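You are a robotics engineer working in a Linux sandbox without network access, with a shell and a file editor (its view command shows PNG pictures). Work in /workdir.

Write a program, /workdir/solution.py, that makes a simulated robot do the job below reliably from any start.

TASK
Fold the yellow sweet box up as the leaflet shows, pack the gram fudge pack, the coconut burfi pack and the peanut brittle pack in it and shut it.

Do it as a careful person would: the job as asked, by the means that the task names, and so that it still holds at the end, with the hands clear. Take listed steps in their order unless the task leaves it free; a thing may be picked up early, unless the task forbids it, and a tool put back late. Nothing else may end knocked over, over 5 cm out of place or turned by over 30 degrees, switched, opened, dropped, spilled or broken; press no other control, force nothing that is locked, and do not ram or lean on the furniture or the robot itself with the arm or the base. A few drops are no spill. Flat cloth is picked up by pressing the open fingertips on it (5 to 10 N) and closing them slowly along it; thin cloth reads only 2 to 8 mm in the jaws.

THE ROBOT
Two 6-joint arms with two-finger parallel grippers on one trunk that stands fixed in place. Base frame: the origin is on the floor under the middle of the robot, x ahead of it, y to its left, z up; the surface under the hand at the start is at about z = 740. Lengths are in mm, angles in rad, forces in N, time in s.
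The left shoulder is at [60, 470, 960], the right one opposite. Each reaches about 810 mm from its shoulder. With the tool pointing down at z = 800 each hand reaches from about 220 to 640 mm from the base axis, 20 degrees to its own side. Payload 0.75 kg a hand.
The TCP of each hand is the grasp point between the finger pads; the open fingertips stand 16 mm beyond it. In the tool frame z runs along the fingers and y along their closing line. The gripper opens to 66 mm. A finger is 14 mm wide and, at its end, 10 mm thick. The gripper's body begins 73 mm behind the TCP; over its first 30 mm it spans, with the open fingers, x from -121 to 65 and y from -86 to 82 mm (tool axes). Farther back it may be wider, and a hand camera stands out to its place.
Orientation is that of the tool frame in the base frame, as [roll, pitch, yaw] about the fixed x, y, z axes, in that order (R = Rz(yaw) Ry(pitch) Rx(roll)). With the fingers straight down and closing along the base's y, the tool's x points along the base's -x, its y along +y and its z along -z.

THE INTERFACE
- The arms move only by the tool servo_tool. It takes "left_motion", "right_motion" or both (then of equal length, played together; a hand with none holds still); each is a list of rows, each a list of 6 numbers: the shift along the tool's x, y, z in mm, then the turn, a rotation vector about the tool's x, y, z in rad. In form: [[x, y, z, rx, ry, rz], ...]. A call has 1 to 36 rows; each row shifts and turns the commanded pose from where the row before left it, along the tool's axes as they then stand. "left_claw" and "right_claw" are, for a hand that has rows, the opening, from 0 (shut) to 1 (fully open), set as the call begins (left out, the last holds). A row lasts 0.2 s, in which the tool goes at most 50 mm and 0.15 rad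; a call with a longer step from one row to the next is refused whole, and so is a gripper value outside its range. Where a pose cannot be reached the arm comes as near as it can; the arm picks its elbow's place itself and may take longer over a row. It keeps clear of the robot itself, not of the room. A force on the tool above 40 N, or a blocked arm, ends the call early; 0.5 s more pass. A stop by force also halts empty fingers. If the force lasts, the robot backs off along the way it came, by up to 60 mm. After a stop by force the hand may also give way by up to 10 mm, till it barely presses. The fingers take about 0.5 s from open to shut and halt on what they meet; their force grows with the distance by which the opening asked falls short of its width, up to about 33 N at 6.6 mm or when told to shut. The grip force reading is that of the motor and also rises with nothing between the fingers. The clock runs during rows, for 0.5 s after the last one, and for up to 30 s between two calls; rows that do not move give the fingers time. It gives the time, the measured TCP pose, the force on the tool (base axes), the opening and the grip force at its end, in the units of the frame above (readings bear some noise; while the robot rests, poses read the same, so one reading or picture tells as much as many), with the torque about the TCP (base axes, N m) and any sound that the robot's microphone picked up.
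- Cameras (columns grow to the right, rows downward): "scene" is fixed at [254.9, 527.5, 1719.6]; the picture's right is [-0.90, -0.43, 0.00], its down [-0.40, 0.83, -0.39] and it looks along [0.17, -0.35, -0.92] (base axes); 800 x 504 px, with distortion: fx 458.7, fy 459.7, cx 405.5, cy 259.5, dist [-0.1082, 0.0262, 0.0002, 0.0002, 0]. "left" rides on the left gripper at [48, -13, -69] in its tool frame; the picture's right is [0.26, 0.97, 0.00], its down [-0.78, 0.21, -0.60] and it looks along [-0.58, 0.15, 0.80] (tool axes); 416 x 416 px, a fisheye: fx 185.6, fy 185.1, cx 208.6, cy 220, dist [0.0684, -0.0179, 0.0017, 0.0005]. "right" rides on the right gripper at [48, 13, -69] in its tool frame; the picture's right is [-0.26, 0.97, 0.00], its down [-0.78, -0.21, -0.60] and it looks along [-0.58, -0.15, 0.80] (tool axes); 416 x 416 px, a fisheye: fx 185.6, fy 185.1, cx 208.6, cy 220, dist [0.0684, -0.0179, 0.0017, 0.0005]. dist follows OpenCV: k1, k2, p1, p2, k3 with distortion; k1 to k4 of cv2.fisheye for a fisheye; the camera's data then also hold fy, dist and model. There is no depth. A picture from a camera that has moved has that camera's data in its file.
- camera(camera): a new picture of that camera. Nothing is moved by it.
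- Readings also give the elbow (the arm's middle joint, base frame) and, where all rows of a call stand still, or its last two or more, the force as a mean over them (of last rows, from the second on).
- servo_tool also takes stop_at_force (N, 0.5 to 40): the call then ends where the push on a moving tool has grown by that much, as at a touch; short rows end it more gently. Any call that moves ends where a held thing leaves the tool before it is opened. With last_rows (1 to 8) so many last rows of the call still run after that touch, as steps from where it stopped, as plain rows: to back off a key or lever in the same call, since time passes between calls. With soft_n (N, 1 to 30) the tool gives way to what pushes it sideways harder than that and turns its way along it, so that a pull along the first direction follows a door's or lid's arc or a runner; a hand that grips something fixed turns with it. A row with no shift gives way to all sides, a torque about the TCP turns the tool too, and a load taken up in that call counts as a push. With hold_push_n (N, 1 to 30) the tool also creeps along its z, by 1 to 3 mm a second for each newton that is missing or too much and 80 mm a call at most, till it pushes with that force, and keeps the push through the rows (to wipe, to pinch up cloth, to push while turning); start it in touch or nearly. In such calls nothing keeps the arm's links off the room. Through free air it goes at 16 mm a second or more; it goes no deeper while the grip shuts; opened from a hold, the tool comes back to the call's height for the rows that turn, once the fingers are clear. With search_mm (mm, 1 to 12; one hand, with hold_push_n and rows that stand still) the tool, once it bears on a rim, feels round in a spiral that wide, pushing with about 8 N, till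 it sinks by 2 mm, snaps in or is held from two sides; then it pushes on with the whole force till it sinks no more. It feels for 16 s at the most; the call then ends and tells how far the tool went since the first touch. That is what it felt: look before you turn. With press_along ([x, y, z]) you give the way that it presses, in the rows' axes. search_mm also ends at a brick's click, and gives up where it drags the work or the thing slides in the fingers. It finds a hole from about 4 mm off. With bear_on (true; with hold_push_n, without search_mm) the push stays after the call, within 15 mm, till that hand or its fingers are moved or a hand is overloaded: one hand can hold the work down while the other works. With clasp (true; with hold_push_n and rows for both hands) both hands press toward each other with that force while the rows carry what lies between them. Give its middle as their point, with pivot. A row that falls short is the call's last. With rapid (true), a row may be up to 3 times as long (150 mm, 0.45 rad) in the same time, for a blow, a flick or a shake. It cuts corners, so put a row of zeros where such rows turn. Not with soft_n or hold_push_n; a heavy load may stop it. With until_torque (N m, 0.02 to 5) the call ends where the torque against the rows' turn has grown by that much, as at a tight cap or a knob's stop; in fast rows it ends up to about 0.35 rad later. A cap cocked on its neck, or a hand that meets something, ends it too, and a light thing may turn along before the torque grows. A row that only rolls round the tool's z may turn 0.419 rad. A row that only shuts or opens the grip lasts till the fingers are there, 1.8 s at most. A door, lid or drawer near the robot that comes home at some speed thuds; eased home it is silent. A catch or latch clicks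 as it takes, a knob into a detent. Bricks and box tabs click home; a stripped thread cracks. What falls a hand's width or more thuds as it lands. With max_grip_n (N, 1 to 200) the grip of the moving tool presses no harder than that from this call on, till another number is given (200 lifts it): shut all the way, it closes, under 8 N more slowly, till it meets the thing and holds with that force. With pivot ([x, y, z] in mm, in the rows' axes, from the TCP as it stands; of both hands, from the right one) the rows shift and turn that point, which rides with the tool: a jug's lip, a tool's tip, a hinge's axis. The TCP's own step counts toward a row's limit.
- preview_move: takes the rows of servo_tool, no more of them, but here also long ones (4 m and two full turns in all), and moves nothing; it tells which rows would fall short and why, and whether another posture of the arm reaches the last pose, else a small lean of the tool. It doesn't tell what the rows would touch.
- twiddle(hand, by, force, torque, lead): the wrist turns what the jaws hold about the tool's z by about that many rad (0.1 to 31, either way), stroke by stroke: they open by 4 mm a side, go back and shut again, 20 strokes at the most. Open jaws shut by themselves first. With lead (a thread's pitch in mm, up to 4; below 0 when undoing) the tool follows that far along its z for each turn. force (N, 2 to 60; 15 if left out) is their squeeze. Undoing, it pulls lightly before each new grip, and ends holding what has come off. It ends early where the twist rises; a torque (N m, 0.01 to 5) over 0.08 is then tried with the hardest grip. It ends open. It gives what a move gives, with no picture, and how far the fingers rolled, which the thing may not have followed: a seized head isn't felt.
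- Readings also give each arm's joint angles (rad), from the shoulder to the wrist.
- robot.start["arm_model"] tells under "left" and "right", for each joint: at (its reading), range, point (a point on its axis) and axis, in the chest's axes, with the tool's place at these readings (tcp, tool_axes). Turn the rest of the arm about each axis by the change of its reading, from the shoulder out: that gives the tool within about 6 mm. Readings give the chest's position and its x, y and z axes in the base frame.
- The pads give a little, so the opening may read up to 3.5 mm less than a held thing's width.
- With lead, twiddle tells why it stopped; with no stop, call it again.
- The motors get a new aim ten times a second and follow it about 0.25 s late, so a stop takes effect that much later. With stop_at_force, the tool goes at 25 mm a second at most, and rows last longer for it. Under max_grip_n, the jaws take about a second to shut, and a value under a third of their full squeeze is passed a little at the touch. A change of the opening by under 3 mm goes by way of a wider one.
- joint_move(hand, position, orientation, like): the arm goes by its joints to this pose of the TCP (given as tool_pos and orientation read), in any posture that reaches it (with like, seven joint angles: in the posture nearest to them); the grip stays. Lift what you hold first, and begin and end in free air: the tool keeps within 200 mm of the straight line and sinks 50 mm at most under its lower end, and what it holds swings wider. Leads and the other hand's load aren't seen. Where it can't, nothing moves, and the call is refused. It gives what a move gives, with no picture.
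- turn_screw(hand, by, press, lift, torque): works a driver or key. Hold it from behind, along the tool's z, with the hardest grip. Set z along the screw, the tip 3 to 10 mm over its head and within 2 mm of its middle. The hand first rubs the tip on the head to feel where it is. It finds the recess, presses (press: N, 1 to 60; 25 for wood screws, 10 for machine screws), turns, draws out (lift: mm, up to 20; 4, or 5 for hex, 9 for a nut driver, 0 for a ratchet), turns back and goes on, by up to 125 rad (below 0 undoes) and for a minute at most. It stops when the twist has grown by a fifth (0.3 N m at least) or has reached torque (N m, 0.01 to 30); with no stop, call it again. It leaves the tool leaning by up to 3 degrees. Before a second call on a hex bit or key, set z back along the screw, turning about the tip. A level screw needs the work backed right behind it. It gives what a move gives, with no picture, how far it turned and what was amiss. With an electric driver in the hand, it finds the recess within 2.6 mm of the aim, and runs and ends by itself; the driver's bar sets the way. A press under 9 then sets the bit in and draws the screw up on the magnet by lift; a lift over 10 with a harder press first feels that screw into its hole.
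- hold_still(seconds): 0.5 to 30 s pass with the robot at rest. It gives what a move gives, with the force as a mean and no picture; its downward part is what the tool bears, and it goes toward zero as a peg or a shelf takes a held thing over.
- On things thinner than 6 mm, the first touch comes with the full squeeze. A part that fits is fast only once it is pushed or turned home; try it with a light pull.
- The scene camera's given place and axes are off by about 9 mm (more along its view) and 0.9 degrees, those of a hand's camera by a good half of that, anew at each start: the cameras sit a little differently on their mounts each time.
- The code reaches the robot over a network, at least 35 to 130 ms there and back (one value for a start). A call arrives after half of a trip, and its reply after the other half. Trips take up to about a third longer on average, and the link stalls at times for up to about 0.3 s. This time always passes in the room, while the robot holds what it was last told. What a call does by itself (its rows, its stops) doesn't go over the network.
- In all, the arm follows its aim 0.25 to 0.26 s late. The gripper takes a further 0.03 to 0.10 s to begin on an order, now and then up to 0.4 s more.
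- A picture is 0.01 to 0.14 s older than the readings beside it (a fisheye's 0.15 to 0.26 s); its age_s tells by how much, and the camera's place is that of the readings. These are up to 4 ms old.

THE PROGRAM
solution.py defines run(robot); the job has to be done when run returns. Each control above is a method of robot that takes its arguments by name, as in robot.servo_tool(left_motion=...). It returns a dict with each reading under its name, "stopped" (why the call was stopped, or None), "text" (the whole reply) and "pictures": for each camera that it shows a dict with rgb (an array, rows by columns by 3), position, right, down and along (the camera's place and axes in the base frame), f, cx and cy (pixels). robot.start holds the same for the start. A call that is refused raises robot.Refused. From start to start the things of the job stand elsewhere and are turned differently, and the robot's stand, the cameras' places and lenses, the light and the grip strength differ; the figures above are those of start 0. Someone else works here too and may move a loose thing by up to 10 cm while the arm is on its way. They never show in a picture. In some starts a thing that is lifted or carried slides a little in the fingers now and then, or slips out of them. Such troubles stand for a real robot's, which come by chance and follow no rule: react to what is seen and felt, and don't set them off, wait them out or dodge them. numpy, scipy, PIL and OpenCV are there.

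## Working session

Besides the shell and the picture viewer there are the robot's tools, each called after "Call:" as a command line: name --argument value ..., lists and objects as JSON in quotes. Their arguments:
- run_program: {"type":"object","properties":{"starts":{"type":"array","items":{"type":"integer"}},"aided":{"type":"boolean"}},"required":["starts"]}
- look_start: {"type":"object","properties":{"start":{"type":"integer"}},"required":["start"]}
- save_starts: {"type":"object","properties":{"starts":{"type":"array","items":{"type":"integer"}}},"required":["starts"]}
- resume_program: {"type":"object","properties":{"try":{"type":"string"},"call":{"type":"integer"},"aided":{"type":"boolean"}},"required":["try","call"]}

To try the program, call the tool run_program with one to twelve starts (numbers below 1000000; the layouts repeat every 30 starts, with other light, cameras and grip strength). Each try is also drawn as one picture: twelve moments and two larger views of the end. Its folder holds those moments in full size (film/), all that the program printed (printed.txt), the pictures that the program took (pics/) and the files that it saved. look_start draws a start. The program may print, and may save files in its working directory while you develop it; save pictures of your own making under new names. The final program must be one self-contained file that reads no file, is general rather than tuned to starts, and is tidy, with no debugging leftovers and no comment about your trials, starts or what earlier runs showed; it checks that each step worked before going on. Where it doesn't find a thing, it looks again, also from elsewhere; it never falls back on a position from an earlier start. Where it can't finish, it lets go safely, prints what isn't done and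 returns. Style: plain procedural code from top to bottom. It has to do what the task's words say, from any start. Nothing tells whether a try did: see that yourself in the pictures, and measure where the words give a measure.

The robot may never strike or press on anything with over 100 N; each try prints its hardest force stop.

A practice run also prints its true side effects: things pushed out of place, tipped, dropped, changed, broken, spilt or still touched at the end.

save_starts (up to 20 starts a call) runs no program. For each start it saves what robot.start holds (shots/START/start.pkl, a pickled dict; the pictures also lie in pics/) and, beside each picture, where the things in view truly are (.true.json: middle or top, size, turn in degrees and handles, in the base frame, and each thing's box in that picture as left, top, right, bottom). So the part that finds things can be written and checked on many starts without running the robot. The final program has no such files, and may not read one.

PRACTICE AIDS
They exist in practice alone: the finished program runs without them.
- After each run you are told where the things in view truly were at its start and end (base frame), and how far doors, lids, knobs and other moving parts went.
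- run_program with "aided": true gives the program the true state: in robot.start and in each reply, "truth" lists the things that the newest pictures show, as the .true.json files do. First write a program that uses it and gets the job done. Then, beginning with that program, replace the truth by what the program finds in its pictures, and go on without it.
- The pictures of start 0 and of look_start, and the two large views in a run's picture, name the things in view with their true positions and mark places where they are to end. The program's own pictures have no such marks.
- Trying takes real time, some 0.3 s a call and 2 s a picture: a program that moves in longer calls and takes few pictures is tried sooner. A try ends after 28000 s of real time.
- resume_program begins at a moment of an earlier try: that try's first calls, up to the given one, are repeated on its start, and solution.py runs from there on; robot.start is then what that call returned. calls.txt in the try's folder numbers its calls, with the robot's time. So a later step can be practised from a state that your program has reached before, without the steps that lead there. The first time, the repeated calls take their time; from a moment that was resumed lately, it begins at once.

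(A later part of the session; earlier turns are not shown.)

```bash
cd /workdir; cat src/a_arm.py src/d_box.py
```

```text
"""Folds the yellow sweet box, packs the three sweet packs in it and shuts it.

Lengths are in mm. Poses are 4 x 4 matrices. The box frame has its origin in the
middle of the box's floor, x to the right and y toward the lid.
"""
from itertools import product

import cv2
import numpy as np
from scipy.ndimage import map_coordinates
from scipy.optimize import least_squares
from scipy.spatial.transform import Rotation, Slerp

TABLE = 740.0
HANDS = ("left", "right")
SIDE = {"left": -1.0, "right": 1.0}
UP = np.array([0.0, 0.0, 1.0])

UPPER_ARM, ELBOW_OFFSET, FOREARM, HAND_LENGTH = 300.0, 59.55, 300.0, 199.7
JOINT_LOW = np.array([-3.0, -1.8, 0.3, -3.0, 0.15, -3.0])
JOINT_HIGH = np.array([3.0, 1.18, 3.05, 3.0, 2.15, 3.0])
JOINT_STIFFNESS = np.array([43.0, 265.0, 227.0, 10.4, 37.0, 10.4])
JOINT_LAG = np.radians([0.15, 1.1, 0.27, 0.15, 0.22, 0.15])
TIP, PAD, OPENING = 16.0, 10.0, 66.0

world = {}


class Trouble(Exception):
    """A step did not work and cannot be put right."""


# ---------------------------------------------------------------- geometry

def unit(v):
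    v = np.asarray(v, float)
    return v / np.linalg.norm(v)


def sind(degrees):
    return np.sin(np.radians(degrees))


def cosd(degrees):
    return np.cos(np.radians(degrees))


def wrap(degrees):
    return (degrees + 180.0) % 360.0 - 180.0


def rot_y(a):
    c, s = np.cos(a), np.sin(a)
    return np.array([[c, 0, s], [0, 1, 0], [-s, 0, c]])


def rot_z(a):
    c, s = np.cos(a), np.sin(a)
    return np.array([[c, -s, 0], [s, c, 0], [0, 0, 1]])


def rotation(vector):
    return cv2.Rodrigues(np.asarray(vector, float))[0]


def rotation_vector(matrix):
    return Rotation.from_matrix(matrix).as_rotvec()


def pose(position=(0, 0, 0), axes=np.eye(3)):
    result = np.eye(4)
    result[:3, :3], result[:3, 3] = axes, position
    return result


def inverse(p):
    return pose(-p[:3, :3].T @ p[:3, 3], p[:3, :3].T)


def apply(p, points):
    return np.asarray(points, float) @ p[:3, :3].T + p[:3, 3]


def turn_about(point, axis, degrees):
    axes = rotation(unit(axis) * np.radians(degrees))
    return pose(point - axes @ np.asarray(point, float), axes)


def flat_pose(x, y, yaw, z=TABLE):
    return pose((x, y, z), rot_z(np.radians(yaw)))


def yaw_of(p):
    return np.degrees(np.arctan2(p[1, 0], p[0, 0]))


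def tool_axes(along, closing):
    z = unit(along)
    y = unit(closing - z * (np.asarray(closing, float) @ z))
    return np.column_stack([np.cross(y, z), y, z])


def leaning(heading, tilt):
    """The direction that points down, tilted toward a heading."""
    return np.array([cosd(heading) * sind(tilt), sind(heading) * sind(tilt), -cosd(tilt)])


def tool_at(point, axes, spot=(0, 0, TIP)):
    """The tool pose that puts a spot of the tool on a point."""
    return pose(np.asarray(point, float) - axes @ np.asarray(spot, float), axes)


def raised(p, height):
    return pose(UP * height) @ p


# ---------------------------------------------------------------- the arms

def arm_points(hand, q):
    """The tool pose, the elbow and the wrist for these joint angles."""
    axes = rot_z(SIDE[hand] * q[0]) @ rot_y(q[1])
    elbow = world["shoulder"][hand] + axes @ [ELBOW_OFFSET, 0, UPPER_ARM]
    axes = axes @ rot_y(q[2])
    wrist = elbow + axes[:, 2] * FOREARM
    axes = axes @ rot_z(SIDE[hand] * q[3]) @ rot_y(q[4]) @ rot_z(SIDE[hand] * q[5])
    return pose(wrist + axes[:, 2] * HAND_LENGTH, axes), elbow, wrist


def forward(hand, q):
    return arm_points(hand, q)[0]


def joints_for(hand, p):
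    """The joint angles for a tool pose; beyond reach, those of the stretched arm."""
    wrist = p[:3, 3] - p[:3, 2] * HAND_LENGTH - world["shoulder"][hand]
    upper, skew = np.hypot(ELBOW_OFFSET, UPPER_ARM), np.arctan2(ELBOW_OFFSET, UPPER_ARM)
    bend = np.arccos(np.clip((wrist @ wrist - upper ** 2 - FOREARM ** 2) / (2 * upper * FOREARM), -1, 1))
    heading = np.arctan2(wrist[1], wrist[0])
    lift = (np.arctan2(np.hypot(wrist[0], wrist[1]), wrist[2]) - skew
            - np.arctan2(FOREARM * np.sin(bend), upper + FOREARM * np.cos(bend)))
    m = (rot_z(heading) @ rot_y(lift + bend + skew)).T @ p[:3, :3]
    s = SIDE[hand]
    return np.array([s * heading, lift, bend + skew, s * np.arctan2(m[1, 2], m[0, 2]),
                     np.arccos(np.clip(m[2, 2], -1, 1)), s * np.arctan2(m[2, 1], -m[2, 0])])


def room_in_joints(hand, poses):
    """How far (rad) the joints stay from their ends through these poses; below 0 they are out of reach."""
    q = np.array([joints_for(hand, p) for p in poses]) - world["offset"][hand]
    if np.any(np.abs(np.diff(q, axis=0)) > np.pi):
        return -1.0
    return min((q - JOINT_LOW).min(), (JOINT_HIGH - q).min())


def jacobian(hand, q):
    """The tool's shift (m) and turn per joint angle."""
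    here = forward(hand, q)
    columns = []
    for step in 1e-5 * np.eye(6):
        there = forward(hand, q + step)
        spin = there[:3, :3] @ here[:3, :3].T
        columns.append(np.r_[(there[:3, 3] - here[:3, 3]) / 1000, spin[2, 1], spin[0, 2], spin[1, 0]] / 1e-5)
    return np.array(columns).T


def read_pose(hand):
    reply = world["reply"]
    return pose(reply[hand + "_tool_pos"], Rotation.from_euler("xyz", reply[hand + "_orientation"]).as_matrix())


def read_joints(hand):
    coarse = np.delete(world["reply"][hand + "_joint angles"], 2)
    fine = joints_for(hand, read_pose(hand))
    return fine if np.abs(fine - coarse).max() < 0.02 else coarse


def true_joints(hand):
    return read_joints(hand) + world["offset"][hand]


def true_pose(hand):
    return forward(hand, true_joints(hand))


def aimed_pose(hand):
    return forward(hand, world["aim"][hand])


def gap(hand):
    return world["reply"][hand + "_finger_gap"]


def friction_and_sag(hand, q):
    """How far each joint lags behind its command, and how far the weight pulls it."""
    tool, elbow, wrist = arm_points(hand, q)
    out = rot_z(SIDE[hand] * q[0])[:, 0]
    levers = (np.array([elbow, wrist, tool[:3, 3]]) - world["shoulder"][hand]) @ out
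    load = levers @ [0.0092, 0.0092, 0.004]
    return JOINT_LAG, np.radians([0, 0.2 * load - 0.95, 0.1, 0, 0, 0])


def start_arms(robot):
    start = robot.start
    world.update(robot=robot, reply=start, clicks=0, pinned={})
    world["shoulder"] = {h: np.array(start["arm_model"][h]["point"][1]) + [0, 0, 960] for h in HANDS}
    for key in ("offset", "lead", "trim"):
        world[key] = {h: np.zeros(6) for h in HANDS}
    world["push"] = {h: np.zeros(3) for h in HANDS}
    world["spot"] = {h: np.zeros(3) for h in HANDS}
    world["aim"] = {h: read_joints(h) for h in HANDS}
    world["command"] = {h: read_pose(h) for h in HANDS}


def between(a, b, count):
    turns = Slerp([0, 1], Rotation.from_matrix([a[:3, :3], b[:3, :3]]))
    return [pose(a[:3, 3] + (b[:3, 3] - a[:3, 3]) * t, turns(t).as_matrix())
            for t in np.arange(1, count + 1) / count]


def steps_between(a, b, step, turn):
    angle = np.linalg.norm(rotation_vector(a[:3, :3].T @ b[:3, :3]))
    return max(1, int(np.ceil(max(np.linalg.norm(b[:3, 3] - a[:3, 3]) / step, angle / turn) - 1e-6)))


def joint_path(hand, poses, step=25.0, turn=0.1):
    """Joint angles along straight lines through the poses."""
    way = [aimed_pose(hand)]
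    for goal in poses:
        way += between(way[-1], goal, steps_between(way[-1], goal, step, turn))
    if len(way) > 1 and room_in_joints(hand, way[1:]) < 0:
        raise Trouble(f"the {hand} arm cannot reach where it is needed")
    return [joints_for(hand, p) for p in way[1:]]


def spring_for(hand, q, force):
    """How far the joints give way when the hand presses with this force at its spot of contact."""
    lever = forward(hand, q)[:3, :3] @ world["spot"][hand] / 1000
    return jacobian(hand, q).T @ np.r_[force, np.cross(lever, force)] / JOINT_STIFFNESS


def command_for(hand, q):
    """The pose to command so that the soft joints come to q and press with the hand's push."""
    lag, sag = friction_and_sag(hand, q)
    world["lead"][hand] = np.clip(world["lead"][hand] + 12 * (q - world["aim"][hand]), -lag, lag)
    world["aim"][hand] = q
    spring = spring_for(hand, q, world["push"][hand])
    return forward(hand, q - world["offset"][hand] + world["lead"][hand] + world["trim"][hand] + spring - sag)


def play(paths, grips=None, parts=1, carrying=False, **options):
    """Plays joint paths, one entry a row. Returns False if they were cut short."""
    count = max(len(path) for path in paths.values())
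    rows = {hand: [] for hand in paths}
    for i in range(count):
        goals = {h: command_for(h, path[min(i, len(path) - 1)]) for h, path in paths.items()}
        pieces = max(parts, *(steps_between(world["command"][h], goals[h], 48.0, 0.145) for h in paths))
        for hand in paths:
            for p in between(world["command"][hand], goals[hand], pieces):
                step = inverse(world["command"][hand]) @ p
                rows[hand].append(np.r_[step[:3, 3], rotation_vector(step[:3, :3])].tolist())
                world["command"][hand] = p
    for first in range(0, max(len(r) for r in rows.values()), 36):
        call = {hand + "_motion": rows[hand][first:first + 36] for hand in paths}
        for hand, width in (grips or {}).items():
            call[hand + "_claw"] = float(np.clip(width / OPENING, 0, 1))
        note(world["robot"].servo_tool(**call, **options))
        if world["reply"]["stopped"] or any("out of reach" in key for key in world["reply"]):
            return recover(paths, grips, carrying)
    return True


def note(reply):
    world["reply"] = reply
    world["clicks"] += str(reply.get("heard", "")).count("click")


def recover(paths, grips, carrying):
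    """A stop leaves both hands slack. A hand that was not at fault presses again, and after a harmless stop all goes on."""
    why = str(world["reply"]["stopped"])
    world["command"] = {hand: read_pose(hand) for hand in HANDS}
    idle = [hand for hand in HANDS if hand not in paths]
    overloaded = [hand for hand in idle if hand + " hand" in why and np.linalg.norm(world["push"][hand]) > 8]
    for hand in overloaded:
        world["push"][hand] = 0.8 * world["push"][hand]
    if overloaded or ("left the tool" in why and not carrying):
        return play({hand: rest_of(hand, paths.get(hand, [world["aim"][hand]])) for hand in HANDS}, grips, 3, carrying)
    for hand in HANDS:
        if hand in paths or not world["push"][hand].any():
            world["aim"][hand] = true_joints(hand)
            world["lead"][hand], world["trim"][hand], world["push"][hand] = np.zeros(6), np.zeros(6), np.zeros(3)
    for hand in idle:
        if world["push"][hand].any():
            play({hand: [world["aim"][hand]]}, parts=6)
    return False


def rest_of(hand, path):
    return path[np.linalg.norm(np.array(path) - true_joints(hand), axis=1).argmin():]


def move(hand, *poses, grip=None, step=25.0, turn=0.1, wait=0, **options):
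    """Moves a hand along straight lines; the grip (mm) is set as the move begins."""
    path = joint_path(hand, poses, step, turn) or [world["aim"][hand]]
    return play({hand: path + [path[-1]] * wait}, None if grip is None else {hand: grip}, **options)


def pause(seconds):
    note(world["robot"].hold_still(seconds=seconds))


def set_grip(hand, width, wait=2, **options):
    return move(hand, grip=width, wait=wait, **options)


def press(hand, force, spot=None):
    """Leans the hand on what it touches with this force (N, base axes) at a spot of the tool."""
    q, before = world["aim"][hand], world["push"][hand]
    if spot is not None:
        world["spot"][hand] = np.asarray(spot, float)
    change = np.asarray(force, float) - before
    world["lead"][hand] = np.clip(world["lead"][hand] + 6 * spring_for(hand, q, change), -JOINT_LAG, JOINT_LAG)
    world["push"][hand] = np.asarray(force, float)
    return play({hand: [q]}, parts=int(np.linalg.norm(change) / 4) + 2)


def settle(hand, tolerance=1.2, tries=3):
    """Trims the command until the hand, in free air, stands where it is aimed."""
    for _ in range(tries):
        q = world["aim"][hand]
        miss = q - true_joints(hand)
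        effect = jacobian(hand, q) * miss
        if np.linalg.norm(effect[:3].sum(1)) * 1000 < tolerance and np.linalg.norm(effect[3:].sum(1)) < 0.008:
            return
        matters = np.maximum(np.linalg.norm(effect[:3], axis=0) * 1000, np.abs(miss) * 120) > 0.4 * tolerance
        lead = np.where(matters, np.sign(miss) * friction_and_sag(hand, q)[0], world["lead"][hand])
        onward = matters & (lead * world["lead"][hand] > 0)
        trim = world["trim"][hand] + np.where(onward, miss, np.where(matters, 0.5 * miss, 0))
        world["trim"][hand], world["lead"][hand] = np.clip(trim, -0.1, 0.1), lead
        move(hand)


def swing_path(hand, goal):
    """A path that is straight in the joints."""
    if room_in_joints(hand, [goal]) < 0:
        raise Trouble(f"the {hand} arm cannot reach where it is needed")
    q, target = world["aim"][hand], joints_for(hand, goal)
    count = int(max(np.abs(target - q).max() / 0.11, np.linalg.norm(goal[:3, 3] - aimed_pose(hand)[:3, 3]) / 32)) + 1
    world["trim"][hand] = np.zeros(6)
    return [q + (target - q) * (i + 1) / count for i in range(count)]


def swing(hand, goal, grip=None, carrying=False):
    return play({hand: swing_path(hand, goal)}, None if grip is None else {hand: grip}, carrying=carrying)


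# ---------------------------------------------------------------- the box as a chain of panels

def side_panels(side, s):
    corners = {
        "outer": [(97, -62.2), (169.5, -62.2), (169.5, 62.2), (97, 62.2)],
        "top": [(169.5, -59), (175.3, -59), (175.3, 59), (169.5, 59)],
        "inner": [(175.3, -59), (245.7, -56), (245.7, 56), (175.3, 59)],
        "front ear": [(94.1, -131.7), (128, -129.5), (151.2, -114.5), (151.2, -66), (94.1, -63.5)],
        "back ear": [(94.1, 63.5), (151.2, 66), (151.2, 115), (128, 130), (94.1, 132)],
        "wing": [(87.5, 137), (98, 137), (110, 141.5), (126.5, 153.5), (151.9, 185), (151.9, 226), (87.5, 249)]}
    parents = {"outer": "floor", "top": side + " outer", "inner": side + " top", "front ear": "front",
               "back ear": "back", "wing": "lid"}
    return {side + " " + name: (parents[name], (s * points[0][0], 0), (s, 0), np.array(points)[::s] * [s, 1])
            for name, points in corners.items()}


# name: parent, a point of the crease, the way the flat panel points from it, corners on the flat blank
PANELS = {
    "floor": (None, (0, 0), (1, 0), np.array([(-97, -61), (97, -61), (97, 61), (-97, 61)])),
    "front": ("floor", (0, -61), (0, -1), np.array([(-94.1, -133.2), (94.1, -133.2), (94.1, -61), (-94.1, -61)])),
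    "back": ("floor", (0, 61), (0, 1), np.array([(-94.1, 61), (94.1, 61), (94.1, 133.8), (-94.1, 133.8)])),
    "lid": ("back", (0, 133.8), (0, 1), np.array([(-87.5, 133.8), (87.5, 133.8), (87.5, 253.6), (-87.5, 253.6)])),
    "tuck": ("lid", (0, 253.6), (0, 1), np.array([
        (-83.7, 253.6), (83.7, 253.6), (83.7, 300), (79.5, 310.5), (73.5, 316.5), (63, 321.2), (-63, 321.2),
        (-73.5, 316.5), (-79.5, 310.5), (-83.7, 300)])),
    **side_panels("left", -1), **side_panels("right", 1)}


NAMES = list(PANELS)
CREASES = NAMES[1:]
PARENTS = [NAMES.index(PANELS[name][0]) for name in CREASES]
QUARTER_TURNS = np.array([[turn_about(np.r_[point, CARD / 2], (out[1], -out[0], 0), a) for a in (90, -90)]
                          for _, point, out, _ in map(PANELS.get, CREASES)])


def panel_poses(box, angles):
    """For each panel, the pose that takes it from the flat blank to where it is."""
    angles, (plus, minus) = np.reshape(angles, (-1, 1, 1)), np.moveaxis(QUARTER_TURNS, 1, 0)
    turns = cosd(angles) * np.eye(4) + sind(angles) * (plus - minus) / 2 + (1 - cosd(angles)) * (plus + minus) / 2
    poses = [box]
    for parent, turn in zip(PARENTS, turns):
        poses.append(poses[parent] @ turn)
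    return np.array(poses)


def crease(name, along=0.0, **folds):
    """A frame on a crease: x the way the unfolded panel points, z to its inner side.

    It lies at the blank's coordinate along; folds replace the angles last seen."""
    parent, point, out, _ = PANELS[name]
    point, out = np.r_[point + along * np.abs(out[::-1]), CARD / 2], np.r_[out, 0.0]
    frame = pose(point, np.column_stack([out, np.cross(UP, out), UP]))
    return panel_poses(world["box"], [folds.get(n, world["fold"][n]) for n in CREASES])[NAMES.index(parent)] @ frame


def folded(frame, degrees):
    return frame @ pose(axes=rot_y(-np.radians(degrees)))
```

```bash
cd /workdir; cat src/f_fold.py
```

```text
# ---------------------------------------------------------------- basic moves

def set_down(hand, p, grip, force, spot=(0, 0, TIP)):
    """Brings the fingertips down on a flat surface and leans on it."""
    swing(hand, raised(p @ pose((0, 0, -50)), 15), grip=grip)
    move(hand, raised(p, 6))
    settle(hand)
    move(hand, p, step=3)
    press(hand, -force * UP, spot)


def let_up(hand, distance=50):
    press(hand, (0, 0, 0))
    lifted = raised(aimed_pose(hand), 15)
    move(hand, lifted, lifted @ pose((0, 0, -distance)))


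def pressing_pose(hand, point):
    """How a hand presses on a point: the left upright, the right slanting as far as its reach needs."""
    if hand == "left":
        return tool_at(point, tool_axes(-UP, (-1, 0, 0)))
    heading = heading_from(hand, point) + np.interp(point[0], (290, 360), (20, 0))
    tilt = np.interp(distance_from(hand, point), (630, 712), (28, 44))
    return tool_at(point, tool_axes(leaning(heading, tilt), leaning(heading + 90, 90)), (7, 0, TIP))


def pin(hand, spot, force, grip=0.0):
    """Pins a spot of the flat card to the table."""
    tip = (7 * (hand == "right"), 0, TIP)
    set_down(hand, pressing_pose(hand, apply(world["box"], (*spot, CARD))), grip, force, tip)
    world["pinned"][hand] = np.r_[spot, apply(true_pose(hand), tip)[2] - TABLE]


def slide(hands, goal, force=6.0):
    """Slides the card under the pinning fingertips toward the goal."""
    def way(hand, boxes, lag=0):
        return [joints_for(hand, pressing_pose(hand, apply(box, world["pinned"][hand]) + lag)) for box in boxes]

    def touched(hand):
        return apply(true_pose(hand), world["spot"][hand])

    boxes = between(world["box"], goal, steps_between(world["box"], goal, 8.0, 0.03))
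    for hand in hands:
        shift = apply(goal, world["pinned"][hand]) - touched(hand)
        press(hand, force * (0.2 * shift / max(np.linalg.norm(shift), 40) - UP))
    play({hand: way(hand, boxes) for hand in hands})
    lags = {hand: (apply(goal, world["pinned"][hand]) - touched(hand)) * (1, 1, 0) for hand in hands}
    play({hand: way(hand, [goal] * 4, lags[hand]) for hand in hands})
    for hand in hands:
        world["push"][hand] = -force * UP
    play({hand: way(hand, [goal] * 3) for hand in hands})
    world["box"] = goal
    for hand in hands:
        let_up(hand, 120 if hand == "left" else 20)


def finger_on(name, along, bulk):
    """The pose of the shut fingers as a function of where their leading edge is, out from a crease and above it.

    The hand's bulky side points along the box's direction bulk."""
    frame = crease(name, along)
    axes = tool_axes(-UP, np.cross(UP, frame[:3, :3].T @ world["box"][:3, :3] @ bulk))
    leading = -axes[0] * (7, PAD, 0) + (0, 0, TIP)

    def finger(x, z, tilt=0.0):
        return frame @ tool_at((x, 0, z - CARD / 2), rot_y(np.radians(tilt)) @ axes, leading)

    return finger


def lift_edge(name, along, length, bulk, top, push=4.0):
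    """Lifts a flat panel: the shut fingers push against its edge, which clings to them as they rise."""
    frame, finger = crease(name, along), finger_on(name, along, bulk)
    set_down("left", finger(length + 6, 0.3), 0, 2)
    press("left", -2 * UP - push * frame[:3, 0])
    move("left", finger(length - 2, 0.3), step=2)
    world["push"]["left"] = -push * frame[:3, 0]
    move("left", *[finger((length - 2) * cosd(a), (length - 2) * sind(a)) for a in range(2, top + 1, 2)])
    return finger


def crease_up(name, along, length, bulk, top, push=4.0):
    """Lifts a flat panel far enough that it stays clear of the table."""
    finger = lift_edge(name, along, length, bulk, top, push)
    world["push"]["left"] = np.zeros(3)
    pause(3)
    move("left", finger(length + 15, length * sind(top)), step=10)
    move("left", raised(aimed_pose("left"), 90))


def wing_grasp(wall, lid, wing):
    frame = folded(crease("left wing", 174, back=wall, lid=lid), wing)
    return frame @ tool_at((32, 0, 0), tool_axes((-cosd(20), sind(20), 0), UP), (0, 0, 7))


def lift_wing():
    crease_up("left wing", 205, 64.4, (0, 1, 0), 42)
    observe(wing=30)


def lead_back_wall(stages):
    """Takes the left wing in the jaws and leads back wall, lid and wing through stages: their angles and a wait."""
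    start = (angle("back"), angle("lid"), max(angle("wing"), 52 - 1.3 * angle("back")))
    aside = apply(world["box"], (-185, 20, 160))
    swing("left", pose(aside, wing_grasp(*start)[:3, :3]), grip=46)
    move("left", wing_grasp(*start) @ pose((0, 0, -75)), wing_grasp(*start) @ pose((0, 0, -50)))
    settle("left")
    move("left", wing_grasp(*start), step=8)
    set_grip("left", 0)
    for *goal, wait in stages if gap("left") > 0.9 else ():
        count = int(np.abs(np.subtract(goal, start)).max() / 4) + 2
        move("left", *[wing_grasp(*turns) for turns in np.linspace(start, goal, count)[1:]])
        if wait:
            pause(wait)
        start = goal
    set_grip("left", 46)
    clear = aimed_pose("left") @ pose((0, 0, -75))
    move("left", clear, pose(aside, clear[:3, :3]))


def overfold_back_wall():
    """Folds the back wall well over and holds it there, so that it springs back to upright."""
    rising = [stage for stage in ((45, 0, 40, 0), (90, -10, 15, 0)) if stage[0] > angle("back") + 20]
    lead_back_wall(rising + [(140, -28, -28, 0), (155, -38, -38, 3), (161, -41, -41, 3), (167, -44, -42, 8),
                             (120, -15, -20, 0), (90, 8, 5, 0)])
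    observe(back=89, lid=0, wing=-8, left_back_ear=-36, right_back_ear=-36)


def nudge_back_wall():
    lead_back_wall([(98, 0, angle("wing"), 2)])
    observe(back=88)


def behind_front_wall(a):
    """The pose in which the shut fingers hold the front wall at this angle from outside."""
    finger = finger_on("front", 60, (-1, 0, 0))
    if a < 90:
        return finger(72 * cosd(a), max(3, 72 * sind(a) - 16))
    radius = np.interp(a, (90, 150), (56, 48))
    return finger(radius * cosd(a) + CARD / 2, radius * sind(a) + CARD, np.interp(a, (90, 150), (0, 12)))


def lift_front_wall():
    crease_up("front", 86, 72.2, (-1, 0, 0), 50, 3.0)
    observe(front=15)


def overfold_front_wall(peak=162):
    """Pushes the raised front wall well over and holds it there, so that it springs back to upright."""
    now = angle("front")
    start = pose(-15 * world["box"][:3, 1]) @ behind_front_wall(now)
    swing("left", raised(start, 70), grip=0)
    move("left", start)
    move("left", *map(behind_front_wall, np.linspace(now, peak, 20)), step=10)
    press("left", -4 * UP, (0, 0, TIP))
    pause(10)
    world["push"]["left"] = np.zeros(3)
    move("left", *map(behind_front_wall, np.linspace(peak, 65, 9)), raised(behind_front_wall(65), 80))
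    observe(front=90, left_front_ear=-20, right_front_ear=-20)


def fold_in(part, peak=152):
    """Pushes an ear or a wing well over and holds it there.

    The push is low down, where it hardly tips the wall or the lid that bears it. The hand's place along the
    crease, its tilt and its heading go from a first to a last value."""
    name = named(part)
    first, last, reach = {"front ear": ((-77, 44, -5), (-81, 42, 12), 44), "back ear": ((86, 55, 3), (96, 48, 38), 48),
                          "wing": ((196, 60, 0), (196, 62, 28), 48)}.get(part, ((200, 45, 90), (200, 45, 90), 48))

    def behind(a, away, radius=reach):
        along, tilt, heading = (np.interp(a, (45, 140), pair) for pair in zip(first, last))
        heading = 90 - facing() * (90 - max(heading, least))
        axes = tool_axes(leaning(heading, tilt), leaning(heading + 90, 90))
        return tool_at(apply(folded(crease(name, along), a), (radius, 0, -away)), world["box"][:3, :3] @ axes)

    now = min(angle(part), 80)
    for least in range(first[2], first[2] + 30, 4):
        start = behind(now, 26, 72)
        if room_in_joints("left", [start, start @ pose((0, 0, -70))]) > 0.05:
            break
    if part != name:
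        swing("left", pose(apply(world["box"], (-220 * facing(), -40, 150)), start[:3, :3]), grip=0)
        move("left", start @ pose((0, 0, -70)))
    else:
        swing("left", start @ pose((0, 0, -70)), grip=0)
    move("left", start, behind(now, 24), step=12)
    move("left", *[behind(a, np.interp(a, (60, 120), (11, 7))) for a in np.linspace(now, peak, 20)], step=10)
    pause(10)
    way_back = [behind(a, 8, reach - 2) for a in (130, 110, 90, 70)]
    move("left", *way_back, way_back[-1] @ pose((0, 0, -110)))
    observe(**{name: 90})


def flap_point(outer, top, total, along_inner):
    """A point on the outside of the inner wall, in the frame of the side's crease."""
    def ray(a):
        return np.array([cosd(a), 0, sind(a)])
    return 72.5 * ray(outer) + 5.8 * ray(outer + top) + along_inner * ray(total) + CARD / 2 * ray(total - 90)


def flap_angles():
    outer, top, inner = map(angle, ("outer", "top", "inner"))
    return outer, top, outer + top + inner


def lift_flap():
    crease_up(named("top"), -10, 76.2, (-facing(), 0, 0), 56)
    observe(outer=2, inner=30)


def curl_flap():
    """Pushes the lifted side flap up and over with the upright fingers."""
    finger = finger_on(named("outer"), -35, (-facing(), 0, 0))
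    start = np.array(flap_angles())
    edge = flap_point(*start, 70.4)[::2]
    low = min(edge[1] - 5, 22)
    swing("left", finger(*edge + (15, 60)), grip=0)
    move("left", finger(*edge + (15, -low)))
    path = [flap_point(*a, 70.4)[::2] - (0, low) if a[2] < 90 else flap_point(*a, 70.4 - low)[::2]
            for a in [*np.linspace(start, (25, 8, 105), 10), *np.linspace((25, 8, 105), (82, 8, 152), 10)[1:]]]
    move("left", *[finger(*p) for p in path], step=10)
    pause(8)
    move("left", *[finger(*p) for p in path[:5:-2]], finger(*path[5] + (25, 40)))
    observe(outer=45, inner=37)


def nudge_front_wall():
    start = pose(-15 * world["box"][:3, 1]) @ behind_front_wall(min(angle("front"), 85))
    swing("left", raised(start, 70), grip=0)
    move("left", start)
    settle("left")
    move("left", behind_front_wall(96), step=4)
    move("left", start, raised(start, 90))
    observe(front=90)


def side_tool(tilt):
    """The frame of the side's crease, and in it the axes of a hand that leans outward by tilt."""
    along, lean = (-32, 19) if facing() > 0 else (-12, 0)
    closing = np.array([cosd(tilt), 0, -sind(tilt)])
    axes = tool_axes(np.cross((0, 1, 0), closing) * cosd(lean) - (0, sind(lean), 0), closing)
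    return crease(named("outer"), along), axes


def crease_wall_top():
    """The shut fingers push the side upright just above its upper creases and press the strip between them flat."""
    tip = (7 * (facing() > 0), -PAD, TIP)

    def finger(point, tilt):
        frame, axes = side_tool(tilt)
        return frame @ tool_at(point, axes, tip)

    inward = -side_tool(0)[0][:3, 0]
    way = [finger(flap_point(*state, 10), tilt)
           for *state, tilt in np.linspace((*flap_angles(), 38), (91, 8, 145, 12), 12)]
    swing("left", pose(-60 * inward + 70 * UP) @ way[0], grip=0)
    move("left", pose(-10 * inward) @ way[0])
    settle("left")
    move("left", *way, step=6)
    for top, total, tilt, across, down in ((25, 170, 6, 3, 4), (45, 180, 0, 3, 8), (70, 180, 0, 3, 11)):
        press("left", across * inward - down * UP, tip)
        move("left", finger(flap_point(91, top, total, 10), tilt), step=3, turn=0.05)
    pause(4)
    press("left", (0, 0, 0))
    move("left", raised(aimed_pose("left"), 70))
    observe(outer=51, top=36, inner=38)


def roll_side():
    """One finger pushes the outer wall upright, the other the inner wall over, and the jaws shut on both."""
    def fork(point, tilt, width=OPENING):
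        frame, axes = side_tool(tilt)
        return frame @ tool_at(point, axes, (0, width / 2, TIP))

    def on_outer(a, off=0.0):
        return np.array([58 * cosd(a) + off * sind(a), 0, 58 * sind(a) - off * cosd(a)])

    inward = -side_tool(0)[0][:3, 0]
    outer, top, total = flap_angles()
    tilt = next((t for t in range(46, 70, 2) if np.dot(
        on_outer(outer, 7) + OPENING * np.array([-cosd(t), 0, sind(t)]) - flap_point(outer, top, total, 0),
        (sind(total), 0, -cosd(total))) > 0), 70)
    start = fork(on_outer(outer, 7), tilt)
    swing("left", raised(start @ pose((0, 0, -70)), 40), grip=OPENING)
    move("left", start @ pose((0, 0, -60)))
    settle("left")
    move("left", start, *[fork(on_outer(a, 1), t) for a, t in np.linspace((outer, tilt), (91, 46), 10)], step=8)
    press("left", inward, (0, 0, TIP))
    for total in range(190, 251, 12):
        touch = flap_point(90, np.interp(total, (190, 250), (55, 90)), total, np.interp(total, (190, 250), (24, 38)))
        tilt = 0.6 * (254 - total)
        width = (CARD / 2 - touch[0]) / cosd(tilt)
        move("left", fork(touch + width * np.array([cosd(tilt), 0, -sind(tilt)]), tilt, width), grip=width, step=6)
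    world["push"]["left"] = np.zeros(3)
    move("left", fork((CARD / 2, 0, 38), -2, 14), grip=14, step=3)
    move("left", fork((CARD / 2, 0, 38), -2, 7), grip=0, wait=12, max_grip_n=10)
    for force, height in ((10, 37), (16, 34), (20, 27), (20, 18)):
        press("left", -force * UP)
        move("left", fork((CARD / 2, 0, height), -2, 7), step=3)
    press("left", (0, 0, 0))
    set_grip("left", 36, max_grip_n=200)
    move("left", aimed_pose("left") @ pose((0, 0, -100)))
    observe(outer=90, top=82, inner=98)


def seat_side(force):
    """Presses on the side wall's top, so that its tabs sit deep in their slots."""
    frame, axes = side_tool(-5)
    set_down("left", frame @ tool_at((-7, 0, 73.5), axes, (7 * (facing() > 0), 0, TIP)), 0, force)
    let_up("left", 70)
    observe(top=90, inner=90)


def carry_box(goal, turn):
    """Takes the box by its front wall to a new place; it turns the way that is nearest to turn (degrees)."""
    here, lift = world["box"], 20
    turn += wrap(yaw_of(goal) - yaw_of(here) - turn)
    (x0, x1), (y0, y1) = np.array([here[:2, 3], goal[:2, 3]]).T
    boxes = [flat_pose(np.interp(t, (0, 0.3, 0.7, 1), (x0, max(x1, 365), max(x1, 365), x1)),
                       np.interp(t, (0, 0.1, 0.5, 1), (y0, y0 + lift, y0 + lift, y1)),
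                       yaw_of(here) + t * turn, TABLE + lift) for t in np.linspace(0, 1, 31)]
    wall = inverse(here) @ folded(crease("front"), angle("front"))
    grasps = [wall @ tool_at((45, 0, 0), tool_axes((-1, 0, 0), (0, 0, s))) for s in (1, -1)]
    grasp = max(grasps, key=lambda g: room_in_joints("left", [box @ g for box in boxes]))
    swing("left", raised(here @ grasp, 110), grip=40)
    move("left", raised(here @ grasp, 45))
    settle("left")
    move("left", here @ grasp, step=10)
    set_grip("left", 0)
    if gap("left") > 0.9:
        if move("left", *[box @ grasp for box in boxes], goal @ grasp, step=12, carrying=True):
            settle("left")
        there = true_pose("left") @ inverse(grasp)
        world["box"] = flat_pose(*there[:2, 3], yaw_of(there))
    set_grip("left", 40)
    move("left", raised(aimed_pose("left"), 110))
    observe()


def corner_hold(box):
    """The pose in which the right hand's open fingers lie across the front corner, one on each wall."""
    s = np.sign(box[0, 1])
    heading = 90 + 52 * s
    middle = (68 * s, -31 - 72.2 * cosd(angle("front")), 73)
    return box @ tool_at(middle, tool_axes(leaning(heading, 72), leaning(heading + 90, 90)), (7, 0, TIP - 12))


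def hold_corner():
    """Leans the right hand on the corner; where that makes it slide and tip the box, it goes back by as much."""
    goal = corner_hold(world["box"])
    set_down("right", goal, OPENING, 14, (7, 0, TIP - 12))
    slip = (true_pose("right") - goal)[:3, 3] * (1, 1, 0)
    move("right", pose(-slip) @ goal, step=2)
```

```bash
cd /workdir; cat src/h_job.py; cat dev/h.py
```

```text
# ---------------------------------------------------------------- where to work

FLAP_SPOT = (225, 0)
RIGHT_SPOTS = ((215, 30), (215, -30), (135, 30), (125, 95), (125, -95))
HOME = flat_pose(400, 340, -65)


def footprint(box, **folds):
    """Points on the outline of the parts of the box that are low enough to touch the tray."""
    points = placed(panel_poses(box, [folds.get(name, world["fold"][name]) for name in CREASES]), *RIM)
    return points[points[:, 2] < TABLE + 25]


def tray_gap(points):
    """How far these points stay from the tray, which reaches a little beyond the packs as they first lay."""
    return min((np.abs(apply(inverse(pack), points)[:, :2]) - (70, 45)).max(1).min() for pack in world["tray"])


def plan_places():
    """The places for raising the back wall, the front wall and the first side, clear of the tray and in reach."""
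    def trouble(box, **folds):
        stretch = distance_from("right", apply(box, (*FLAP_SPOT, 0)))
        return 3 * max(0, 8 - tray_gap(footprint(box, **folds))) + 2 * max(0, stretch - 700)

    def far_cost(box):
        return trouble(box, back=90) + 0.4 * abs(yaw_of(box) + 87) + 0.05 * box[1, 3]

    def near_cost(box):
        detour = np.linalg.norm(box[:2, 3] - (world["place"][0], far[1, 3]))
        return trouble(box) + sum(trouble(b, back=90) for b in between(box, far, 3)) + 0.05 * detour

    far = min((flat_pose(min(353 - yaw, 458), y, yaw) for y in range(310, 400, 5) for yaw in range(-87, -112, -4)), key=far_cost)
    near = min((flat_pose(x, y, -87) for x in (318, 328, 338) for y in range(300, 400, 5)), key=near_cost)
    return near, far, flat_pose(min(460, 670 + 2 * yaw_of(far)), far[1, 3], yaw_of(far))


def turned_place():
    """A place for the box turned round, with its finished side in reach of the right hand."""
    def cost(box):
        return (3 * max(0, 14 - tray_gap(footprint(box))) + 500 * max(0, 0.06 - room_in_joints("right", [corner_hold(box)]))
                + 0.1 * np.linalg.norm(box[:2, 3] - (360, 210)))

    return min((flat_pose(x, y, 65) for x in range(330, 371, 5) for y in range(200, 281, 5)), key=cost)


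def free_spots():
    """Spots on the table, clear of tray and box, that both hands reach; the best come first."""
    def cost(spot):
        to_box = np.linalg.norm(footprint(world["box"])[:, :2] - spot, axis=1).min()
        return (3 * max(0, 65 - tray_gap([(*spot, TABLE)])) + max(0, 115 - to_box)
                + 0.3 * max(distance_from("left", spot) + 120, distance_from("right", spot)))

    xs = range(int(max(320, world["place"][0] - 100)), 500, 20)
    return sorted(((x, y) for x in xs for y in range(-20, 200, 20)), key=cost)[:10]


def is_at(goal, tolerance=(12, 12, 5)):
    return np.all(np.abs([*(world["box"] - goal)[:2, 3], wrap(yaw_of(world["box"]) - yaw_of(goal))]) < tolerance)


def slide_toward(goal):
    """Slides the box toward a place with both hands, as far as the right one reaches.

    Where it reaches no part of the card, the left hand alone first shifts the box."""
    def plan(box):
        """How many tenths of the way both hands can go, and with which spot under the right one."""
        way = [box] + between(box, goal, 10)
        clear = [tray_gap(footprint(b)) > min(0, tray_gap(footprint(goal))) - 8 for b in way]

        def tenths(spot):
            points = [apply(b, (*spot, CARD)) for b in way]
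            good = [free and p[0] > 305 and room_in_joints("right", [pressing_pose("right", p)]) > 0
                    for free, p in zip(clear, points)]
            return (good + [False]).index(False) - 1

        spot = max(RIGHT_SPOTS if flat else RIGHT_SPOTS[:2], key=tenths)
        return tenths(spot), spot, way

    let_go_of_box()
    here, flat = world["box"], angle("back") < 30
    count, spot, way = plan(here)
    left_spot = (0, 190) if flat else (-200, 10)
    if count >= 3:
        pin("right", spot, 7)
        pin("left", left_spot, 7)
        slide(HANDS, way[count])
    else:
        shifts = [(x - here[0, 3], y - here[1, 3], 0) for x in goal[0, 3] + np.arange(-20, 41, 20) for y in range(240, 420, 20)]
        shift = max(shifts, key=lambda s: plan(pose(s) @ here)[0] - np.linalg.norm(s) / 100)
        pin("left", left_spot, 7)
        slide(["left"], pose(shift) @ here)
    observe()


def let_go_of_box():
    if world["push"]["right"].any():
        let_up("right", 30)


def hold_box():
    """Makes sure that the right hand holds the box down: by the flat right side, or later by the finished corner."""
    for _ in range(3):
        if facing() > 0:
            goal, tolerance = pressing_pose("right", apply(world["box"], (*FLAP_SPOT, CARD))), 22
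        else:
            goal, tolerance = corner_hold(world["box"]), 13
        if world["push"]["right"].any() and np.linalg.norm((true_pose("right") - goal)[:3, 3]) < tolerance:
            return
        let_go_of_box()
        if facing() > 0:
            pin("right", FLAP_SPOT, 17, OPENING)
        else:
            hold_corner()
        observe()


# ---------------------------------------------------------------- the job

def repeat(action, until, tries=3, held=True):
    """Does something until it has worked. Returns whether it has."""
    for _ in range(tries):
        if held and not until():
            hold_box()
        if until():
            return True
        action()
    return until()


def require(worked, complaint):
    if not worked:
        raise Trouble(complaint)


def move_box(goal, tolerance):
    repeat(lambda: slide_toward(goal), lambda: is_at(goal, tolerance), 5, held=False)
    require(is_at(goal, 2 * np.array(tolerance)), "the box could not be slid to where the hands reach it")


def turn_box(goal, turn):
    let_go_of_box()
    park("right")
    start = yaw_of(world["box"])
    require(repeat(lambda: carry_box(goal, turn - wrap(yaw_of(world["box"]) - start - turn / 2) - turn / 2),
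                   lambda: is_at(goal, (14, 14, 8)), 4, held=False), "the box could not be turned round")


def raise_walls():
    near, far, farther = plan_places()
    move_box(near, (12, 12, 5))
    for _ in range(4):
        if angle("back") < 15:
            require(repeat(lift_wing, lambda: angle("wing") > 18, 4), "the lid could not be lifted off the table")
        if repeat(overfold_back_wall, lambda: angle("back") > 85, 1):
            break
    require(angle("back") > 76, "the back wall does not stay up")
    for _ in range(4):
        move_box(far, (10 if angle("front") < 30 else 25, 14, 7))
        repeat(lift_front_wall, lambda: angle("front") > 7, 1)
        if angle("front") > 7 and repeat(overfold_front_wall, lambda: angle("front") > 84, 1):
            break
    require(angle("front") > 76, "the front wall does not stay up")
    move_box(farther, (14, 14, 6))


def fold_side():
    """Folds the near side: its ears in, its outer wall up, its inner wall over and down into the slots, and its wing."""
    def stands():
        return angle("outer") > 83 and flap_angles()[2] > 252

    for ear in ("back ear", "front ear", "back ear"):
        require(repeat(lambda: fold_in(ear), lambda: angle(ear) > 68), f"the {named(ear)} does not stay folded")
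    approach = wing_grasp(angle("back"), angle("lid"), angle("wing")) @ pose((0, 0, -75))
    if facing() > 0 and room_in_joints("left", [approach]) > 0.04:
        repeat(nudge_back_wall, lambda: angle("back") > 80, 1)
    clicks = world["clicks"]
    for _ in range(4):
        require(repeat(lift_flap, lambda: flap_angles()[2] > 15, 4), "a side could not be lifted off the table")
        require(repeat(curl_flap, lambda: angle("outer") > 33 and flap_angles()[2] > 60), "a side could not be raised")
        if facing() > 0:
            repeat(nudge_front_wall, lambda: angle("front") > 86, 1)
        repeat(crease_wall_top, stands, 1)
        if repeat(roll_side, stands, 1):
            for force in (22, 26):
                repeat(lambda: seat_side(force), lambda: force > 22 and (world["clicks"] > clicks or not stands()), 1)
        if stands():
            break
    require(stands(), "a side wall does not stay folded")
    world["locked"] |= {named(part) for part in ("outer", "top", "inner", "front ear", "back ear")}
    repeat(lambda: fold_in("wing", 155), lambda: angle("wing") > 85, 2)


def fold_box():
    survey()
    world["packs"] = find_packs(PACKS)
    world["tray"] = list(world["packs"].values())
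    observe()
    raise_walls()
    fold_side()
    turn_box(turned_place(), -180)
    fold_side()
    turn_box(HOME, 180)


def pack_box():
    for name, slot in zip(PACKS, (-1, 1, 0)):
        for _ in range(8):
            if world["packs"][name] is None:
                world["packs"][name] = find_pack(observe(), name, world["box"])
            if world["packs"][name] is None:
                world["packs"].update(find_packs([name]))
            if lies_in_box(world["packs"][name]):
                break
            if not put_in(name, slot):
                bring_nearer(name, free_spots())
        require(lies_in_box(world["packs"][name]), f"the {name} pack could not be put in the box")


def shut_box():
    for _ in range(4):
        if angle("lid") < 25:
            for wing in ("left wing", "right wing"):
                repeat(lambda: fold_in(wing, 145), lambda: angle(wing) > 85, 2, held=False)
            require(repeat(bend_tuck, lambda: angle("tuck") > 30, held=False), "the tuck flap does not stay bent")
        shut_lid()
        if angle("lid") + angle("back") > 174:
            return
    raise Trouble("the lid does not stay shut")


def clear_hands():
    """Lets go of everything and parks both hands."""
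    for hand in HANDS:
        press(hand, (0, 0, 0))
        set_grip(hand, OPENING, max_grip_n=200)
        for clear in (raised(aimed_pose(hand), 90), aimed_pose(hand) @ pose((0, 0, -60))):
            if room_in_joints(hand, between(aimed_pose(hand), clear, 4)) > 0:
                move(hand, clear)
                break
        park(hand)


def run(robot):
    start_arms(robot)
    steps = [("folding the box", fold_box), ("packing it", pack_box), ("shutting it", shut_box)]
    try:
        while steps:
            steps[0][1]()
            steps.pop(0)
    except (Trouble, robot.Refused) as trouble:
        print(f"Not done: {', '.join(text for text, _ in steps)}, because {trouble}.")
    clear_hands()


# ---------------------------------------------------------------- practice harness
import pickle, time, os, re, traceback
np.set_printoptions(precision=1, suppress=True, linewidth=220)
TR = {}; DEV = {'obs': 0}
def log(*a, **k):
    with open('log.txt', 'a') as f: print(*a, file=f, **k)
def short(n): return n.replace('yellow sweet box', 'box').replace('box ', '')
SKIP = ('f', 'where', 'trace', 'play', 'run', '<module>', '<lambda>', 'repeat', 'move', 'fold_box', 'job', 'dev_observe', 'dev_find', 'dev_survey', 'dev_wrap', '<dictcomp>', '<listcomp>')
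def where():
    return '>'.join(f.name for f in traceback.extract_stack() if f.filename.endswith('solution.py') and f.name not in SKIP)
def force(h): return np.array(world['reply'][h + '_ft_force'])
def trace(n, k, rep):
    world['reply'] = rep
    with open('trace.txt', 'a') as f:
        for h in HANDS:
            if h + '_motion' not in k: continue
            B = world['box']
            print(n, h[0], where(), len(k[h + '_motion']), 'tip', apply(inverse(B) @ true_pose(h), (0, 0, 16)), 'miss', (true_pose(h) - aimed_pose(h))[:3, 3] @ B[:3, :3], 'F', force(h) @ B[:3, :3], 'g', gap(h), angles(n - 1, True) if 'box' in TR else '', file=f)
class Counting:
    def __init__(s, r): s.r = r; s.n = 0; s.start = r.start; s.Refused = r.Refused; s.note(r.start)
    def note(s, rep):
        for t in rep.get('truth', []) or []: TR[short(t['name'])] = dict(t, n=s.n)
    def __getattr__(s, name):
        def f(**k):
            rep = getattr(s.r, name)(**k); s.n += 1; s.note(rep)
            if name == 'servo_tool' and 'box' in world: trace(s.n, k, rep)
            if rep.get('stopped'): log('  STOP', s.n, re.sub(r'stopped in |the commanded.*|\(the readings.*','',rep['stopped'])[:110], where())
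            odd = [k for k in rep if not re.match(r'(time|left_|right_|chest|left joints|right joints|stopped|truth|text|pictures|taken|stops so far)', k)]
            if odd: log('  KEY', s.n, [(k, str(rep[k])[:60]) for k in odd], where())
            return rep
        return f
def abbr(k): return ''.join(w[0] for w in k.split()) if k != 'lid' else k
def tbox():
    b = TR['box']; return flat_pose(b['centre'][0], b['centre'][1], b['yaw'])
def ebox(): return world['bias'] @ tbox()
def tname(n):
    side, _, rest = n.partition(' ')
    if n in ('front', 'back'): return n + ' wall'
    if n == 'tuck': return 'tuck flap'
    if n == 'lid': return n
    return side + ' ' + {'outer': 'outer wall', 'top': 'wall top', 'inner': 'inner wall', 'wing': 'lid wing'}.get(rest, rest)
def angles(n, fresh_only=False):
    s = ' '.join('%s=%.0f%s' % (abbr(k), TR[tname(k)]['now'], '' if TR[tname(k)]['n'] > n else '?') for k in CREASES if tname(k) in TR and abs(TR[tname(k)]['now']) > 2.5 and (TR[tname(k)]['n'] > n or not fresh_only))
    b = TR['box']; return s + (' | box %s yaw %s tilt %s' % ([int(v) for v in b['centre']], int(b['yaw']), b['tilt']) if b['n'] > n else '')
def save(name):
    w = {k: v for k, v in world.items() if k not in ('robot',)}
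    w['reply'] = {k: v for k, v in w['reply'].items() if k != 'pictures'}
    pickle.dump((w, TR, world['robot'].n, DEV), open('ck_%s.pkl' % name, 'wb'))
def load(robot, run, name):
    w, tr, n, dev = pickle.load(open('/workdir/runs/%s/ck_%s.pkl' % (run, name), 'rb'))
    world.update(w); TR.update(tr); DEV.update(dev); world['robot'] = Counting(robot); world['robot'].n = n
    if 'left_tool_pos' in robot.start:
        log('resume diff', np.array(robot.start['left_tool_pos']) - w['reply']['left_tool_pos'], np.array(robot.start['right_tool_pos']) - w['reply']['right_tool_pos'])
def bare(p): return {k: v for k, v in p.items() if k not in ('smooth', 'bright', 'yellow', 'votes', 'hidden', 'shade', 'edges', 'camera')}
def calib(): return {k: world[k] for k in ('offset', 'mount', 'shoulder')}
real_observe, real_find, real_survey, real_track, real_run, real_calibrate = observe, find_pack, survey, track, run, calibrate
def track(pictures, box, folds, worked):
    t = time.process_time(); s = real_track(pictures, box, folds, worked)
    DEV['tracks'].append('%.2f' % agreement(pictures, s)); DEV['cpu'] = time.process_time() - t
    DEV['last'] = dict(pics=[bare(p) for p in pictures], start=box, before=dict(folds), worked=dict(worked), locked=set(world['locked']), state=s, cal=calib())
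    return s
def dev_observe(**expected):
    n0 = world['robot'].n; DEV['tracks'] = []; DEV['obs'] += 1; box0 = world['box']
    try:
        return real_observe(**expected)
    finally:
        B = world['box']; F = world['fold']; txt = ''; o = dict(DEV.pop('last', {}), where=where())
        fresh = {n: TR.get(tname(n), {}).get('n', -1) > n0 for n in CREASES}; true = {n: TR.get(tname(n), {}).get('now', 0.0) for n in CREASES}
        if 'box' in TR and 'bias' in world:
            T = ebox(); o.update(box=T, fold=true, fresh=fresh, tilt=TR['box']['tilt'])
            txt = 'ERR %.0f %.0f %.0f' % (*(B - T)[:2, 3], wrap(yaw_of(B) - yaw_of(T))) + ''.join(' %s=%.0f/%.0f' % (abbr(k), F[k], true[k]) for k in CREASES if fresh[k] and abs(F[k] - true[k]) > 5.5) + (' TILT %s' % TR['box']['tilt'] if TR['box']['tilt'] > 1 else '')
        pickle.dump(o, open('obs_%02d.pkl' % DEV['obs'], 'wb'))
        log('%02d' % DEV['obs'], 'c%d' % world['robot'].n, 't%d' % world['reply']['time'], where().split('>')[-1], '(%.0f %.0f %.0f)' % (*B[:2, 3], yaw_of(B)),
            ' '.join('%s=%.0f' % (abbr(k), F[k]) for k in CREASES if k not in world['locked'] and abs(F[k]) > 3), 'A', ','.join(DEV['tracks']), txt)
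        save('%02d' % DEV['obs'])
def dev_find(pictures, name, near=None):
    p = real_find(pictures, name, near); t = TR.get(name + ' pack'); txt = ''
    if t and p is not None and 'bias' in world:
        T = world['bias'] @ flat_pose(*t['centre'][:2], t['yaw'], t['centre'][2])
        txt = 'ERR %.0f %.0f %.0f z %.0f tilt %s%s' % (*(p - T)[:2, 3], wrap(2 * (yaw_of(p) - yaw_of(T))) / 2, t['centre'][2], t['tilt'], '' if t['n'] > world['robot'].n - 6 else ' (old)')
    DEV['packs'] = DEV.get('packs', 0) + 1
    pickle.dump(dict(pics=[bare(q) for q in pictures], name=name, near=near, found=p, cal=calib(), truth=t, bias=world.get('bias'), box=world.get('box'), fold=world.get('fold')), open('pk_%02d.pkl' % DEV['packs'], 'wb'))
    log('  pack%02d' % DEV['packs'], 'c%d' % world['robot'].n, where().split('>')[-1], name.split()[0], None if p is None else '(%.0f %.0f %.0f)' % (*p[:2, 3], yaw_of(p)), txt)
    return p
def calibrate(pictures, fingers):
    pickle.dump(dict(pics=[bare(p) for p in pictures], fingers=[(bare(p), e) for p, e in fingers], world={k: world[k] for k in ('place', 'given', 'mount', 'offset', 'shoulder')}), open('cal.pkl', 'wb'))
    t = time.process_time(); r = real_calibrate(pictures, fingers)
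    log('cal', {k: r.count(k) for k in set(r)}, 'cpu %.0f' % (time.process_time() - t), 'L', np.degrees(world['offset']['left']), 'R', np.degrees(world['offset']['right']))
    return r
def dev_survey():
    real_survey()
    if 'box' in TR:
        world['bias'] = flat_pose(*world['place']) @ inverse(tbox())
        log('place', world['place'], 'true', TR['box']['centre'], TR['box']['yaw'])
observe, find_pack, survey = dev_observe, dev_find, dev_survey
def run(robot):
    try:
        real_run(Counting(robot))
    except Exception:
        log(traceback.format_exc()); raise
    log('END c%d t%d' % (world['robot'].n, world['reply']['time']), angles(-1) if 'box' in TR else '')
def job(*steps):
    try:
        for s in steps: s()
    except Trouble as t:
        log('TROUBLE', t); print('TROUBLE', t)
    except Exception:
        log(traceback.format_exc()); raise
    log('END c%d t%d' % (world['robot'].n, world['reply']['time']), angles(-1) if 'box' in TR else '')
```

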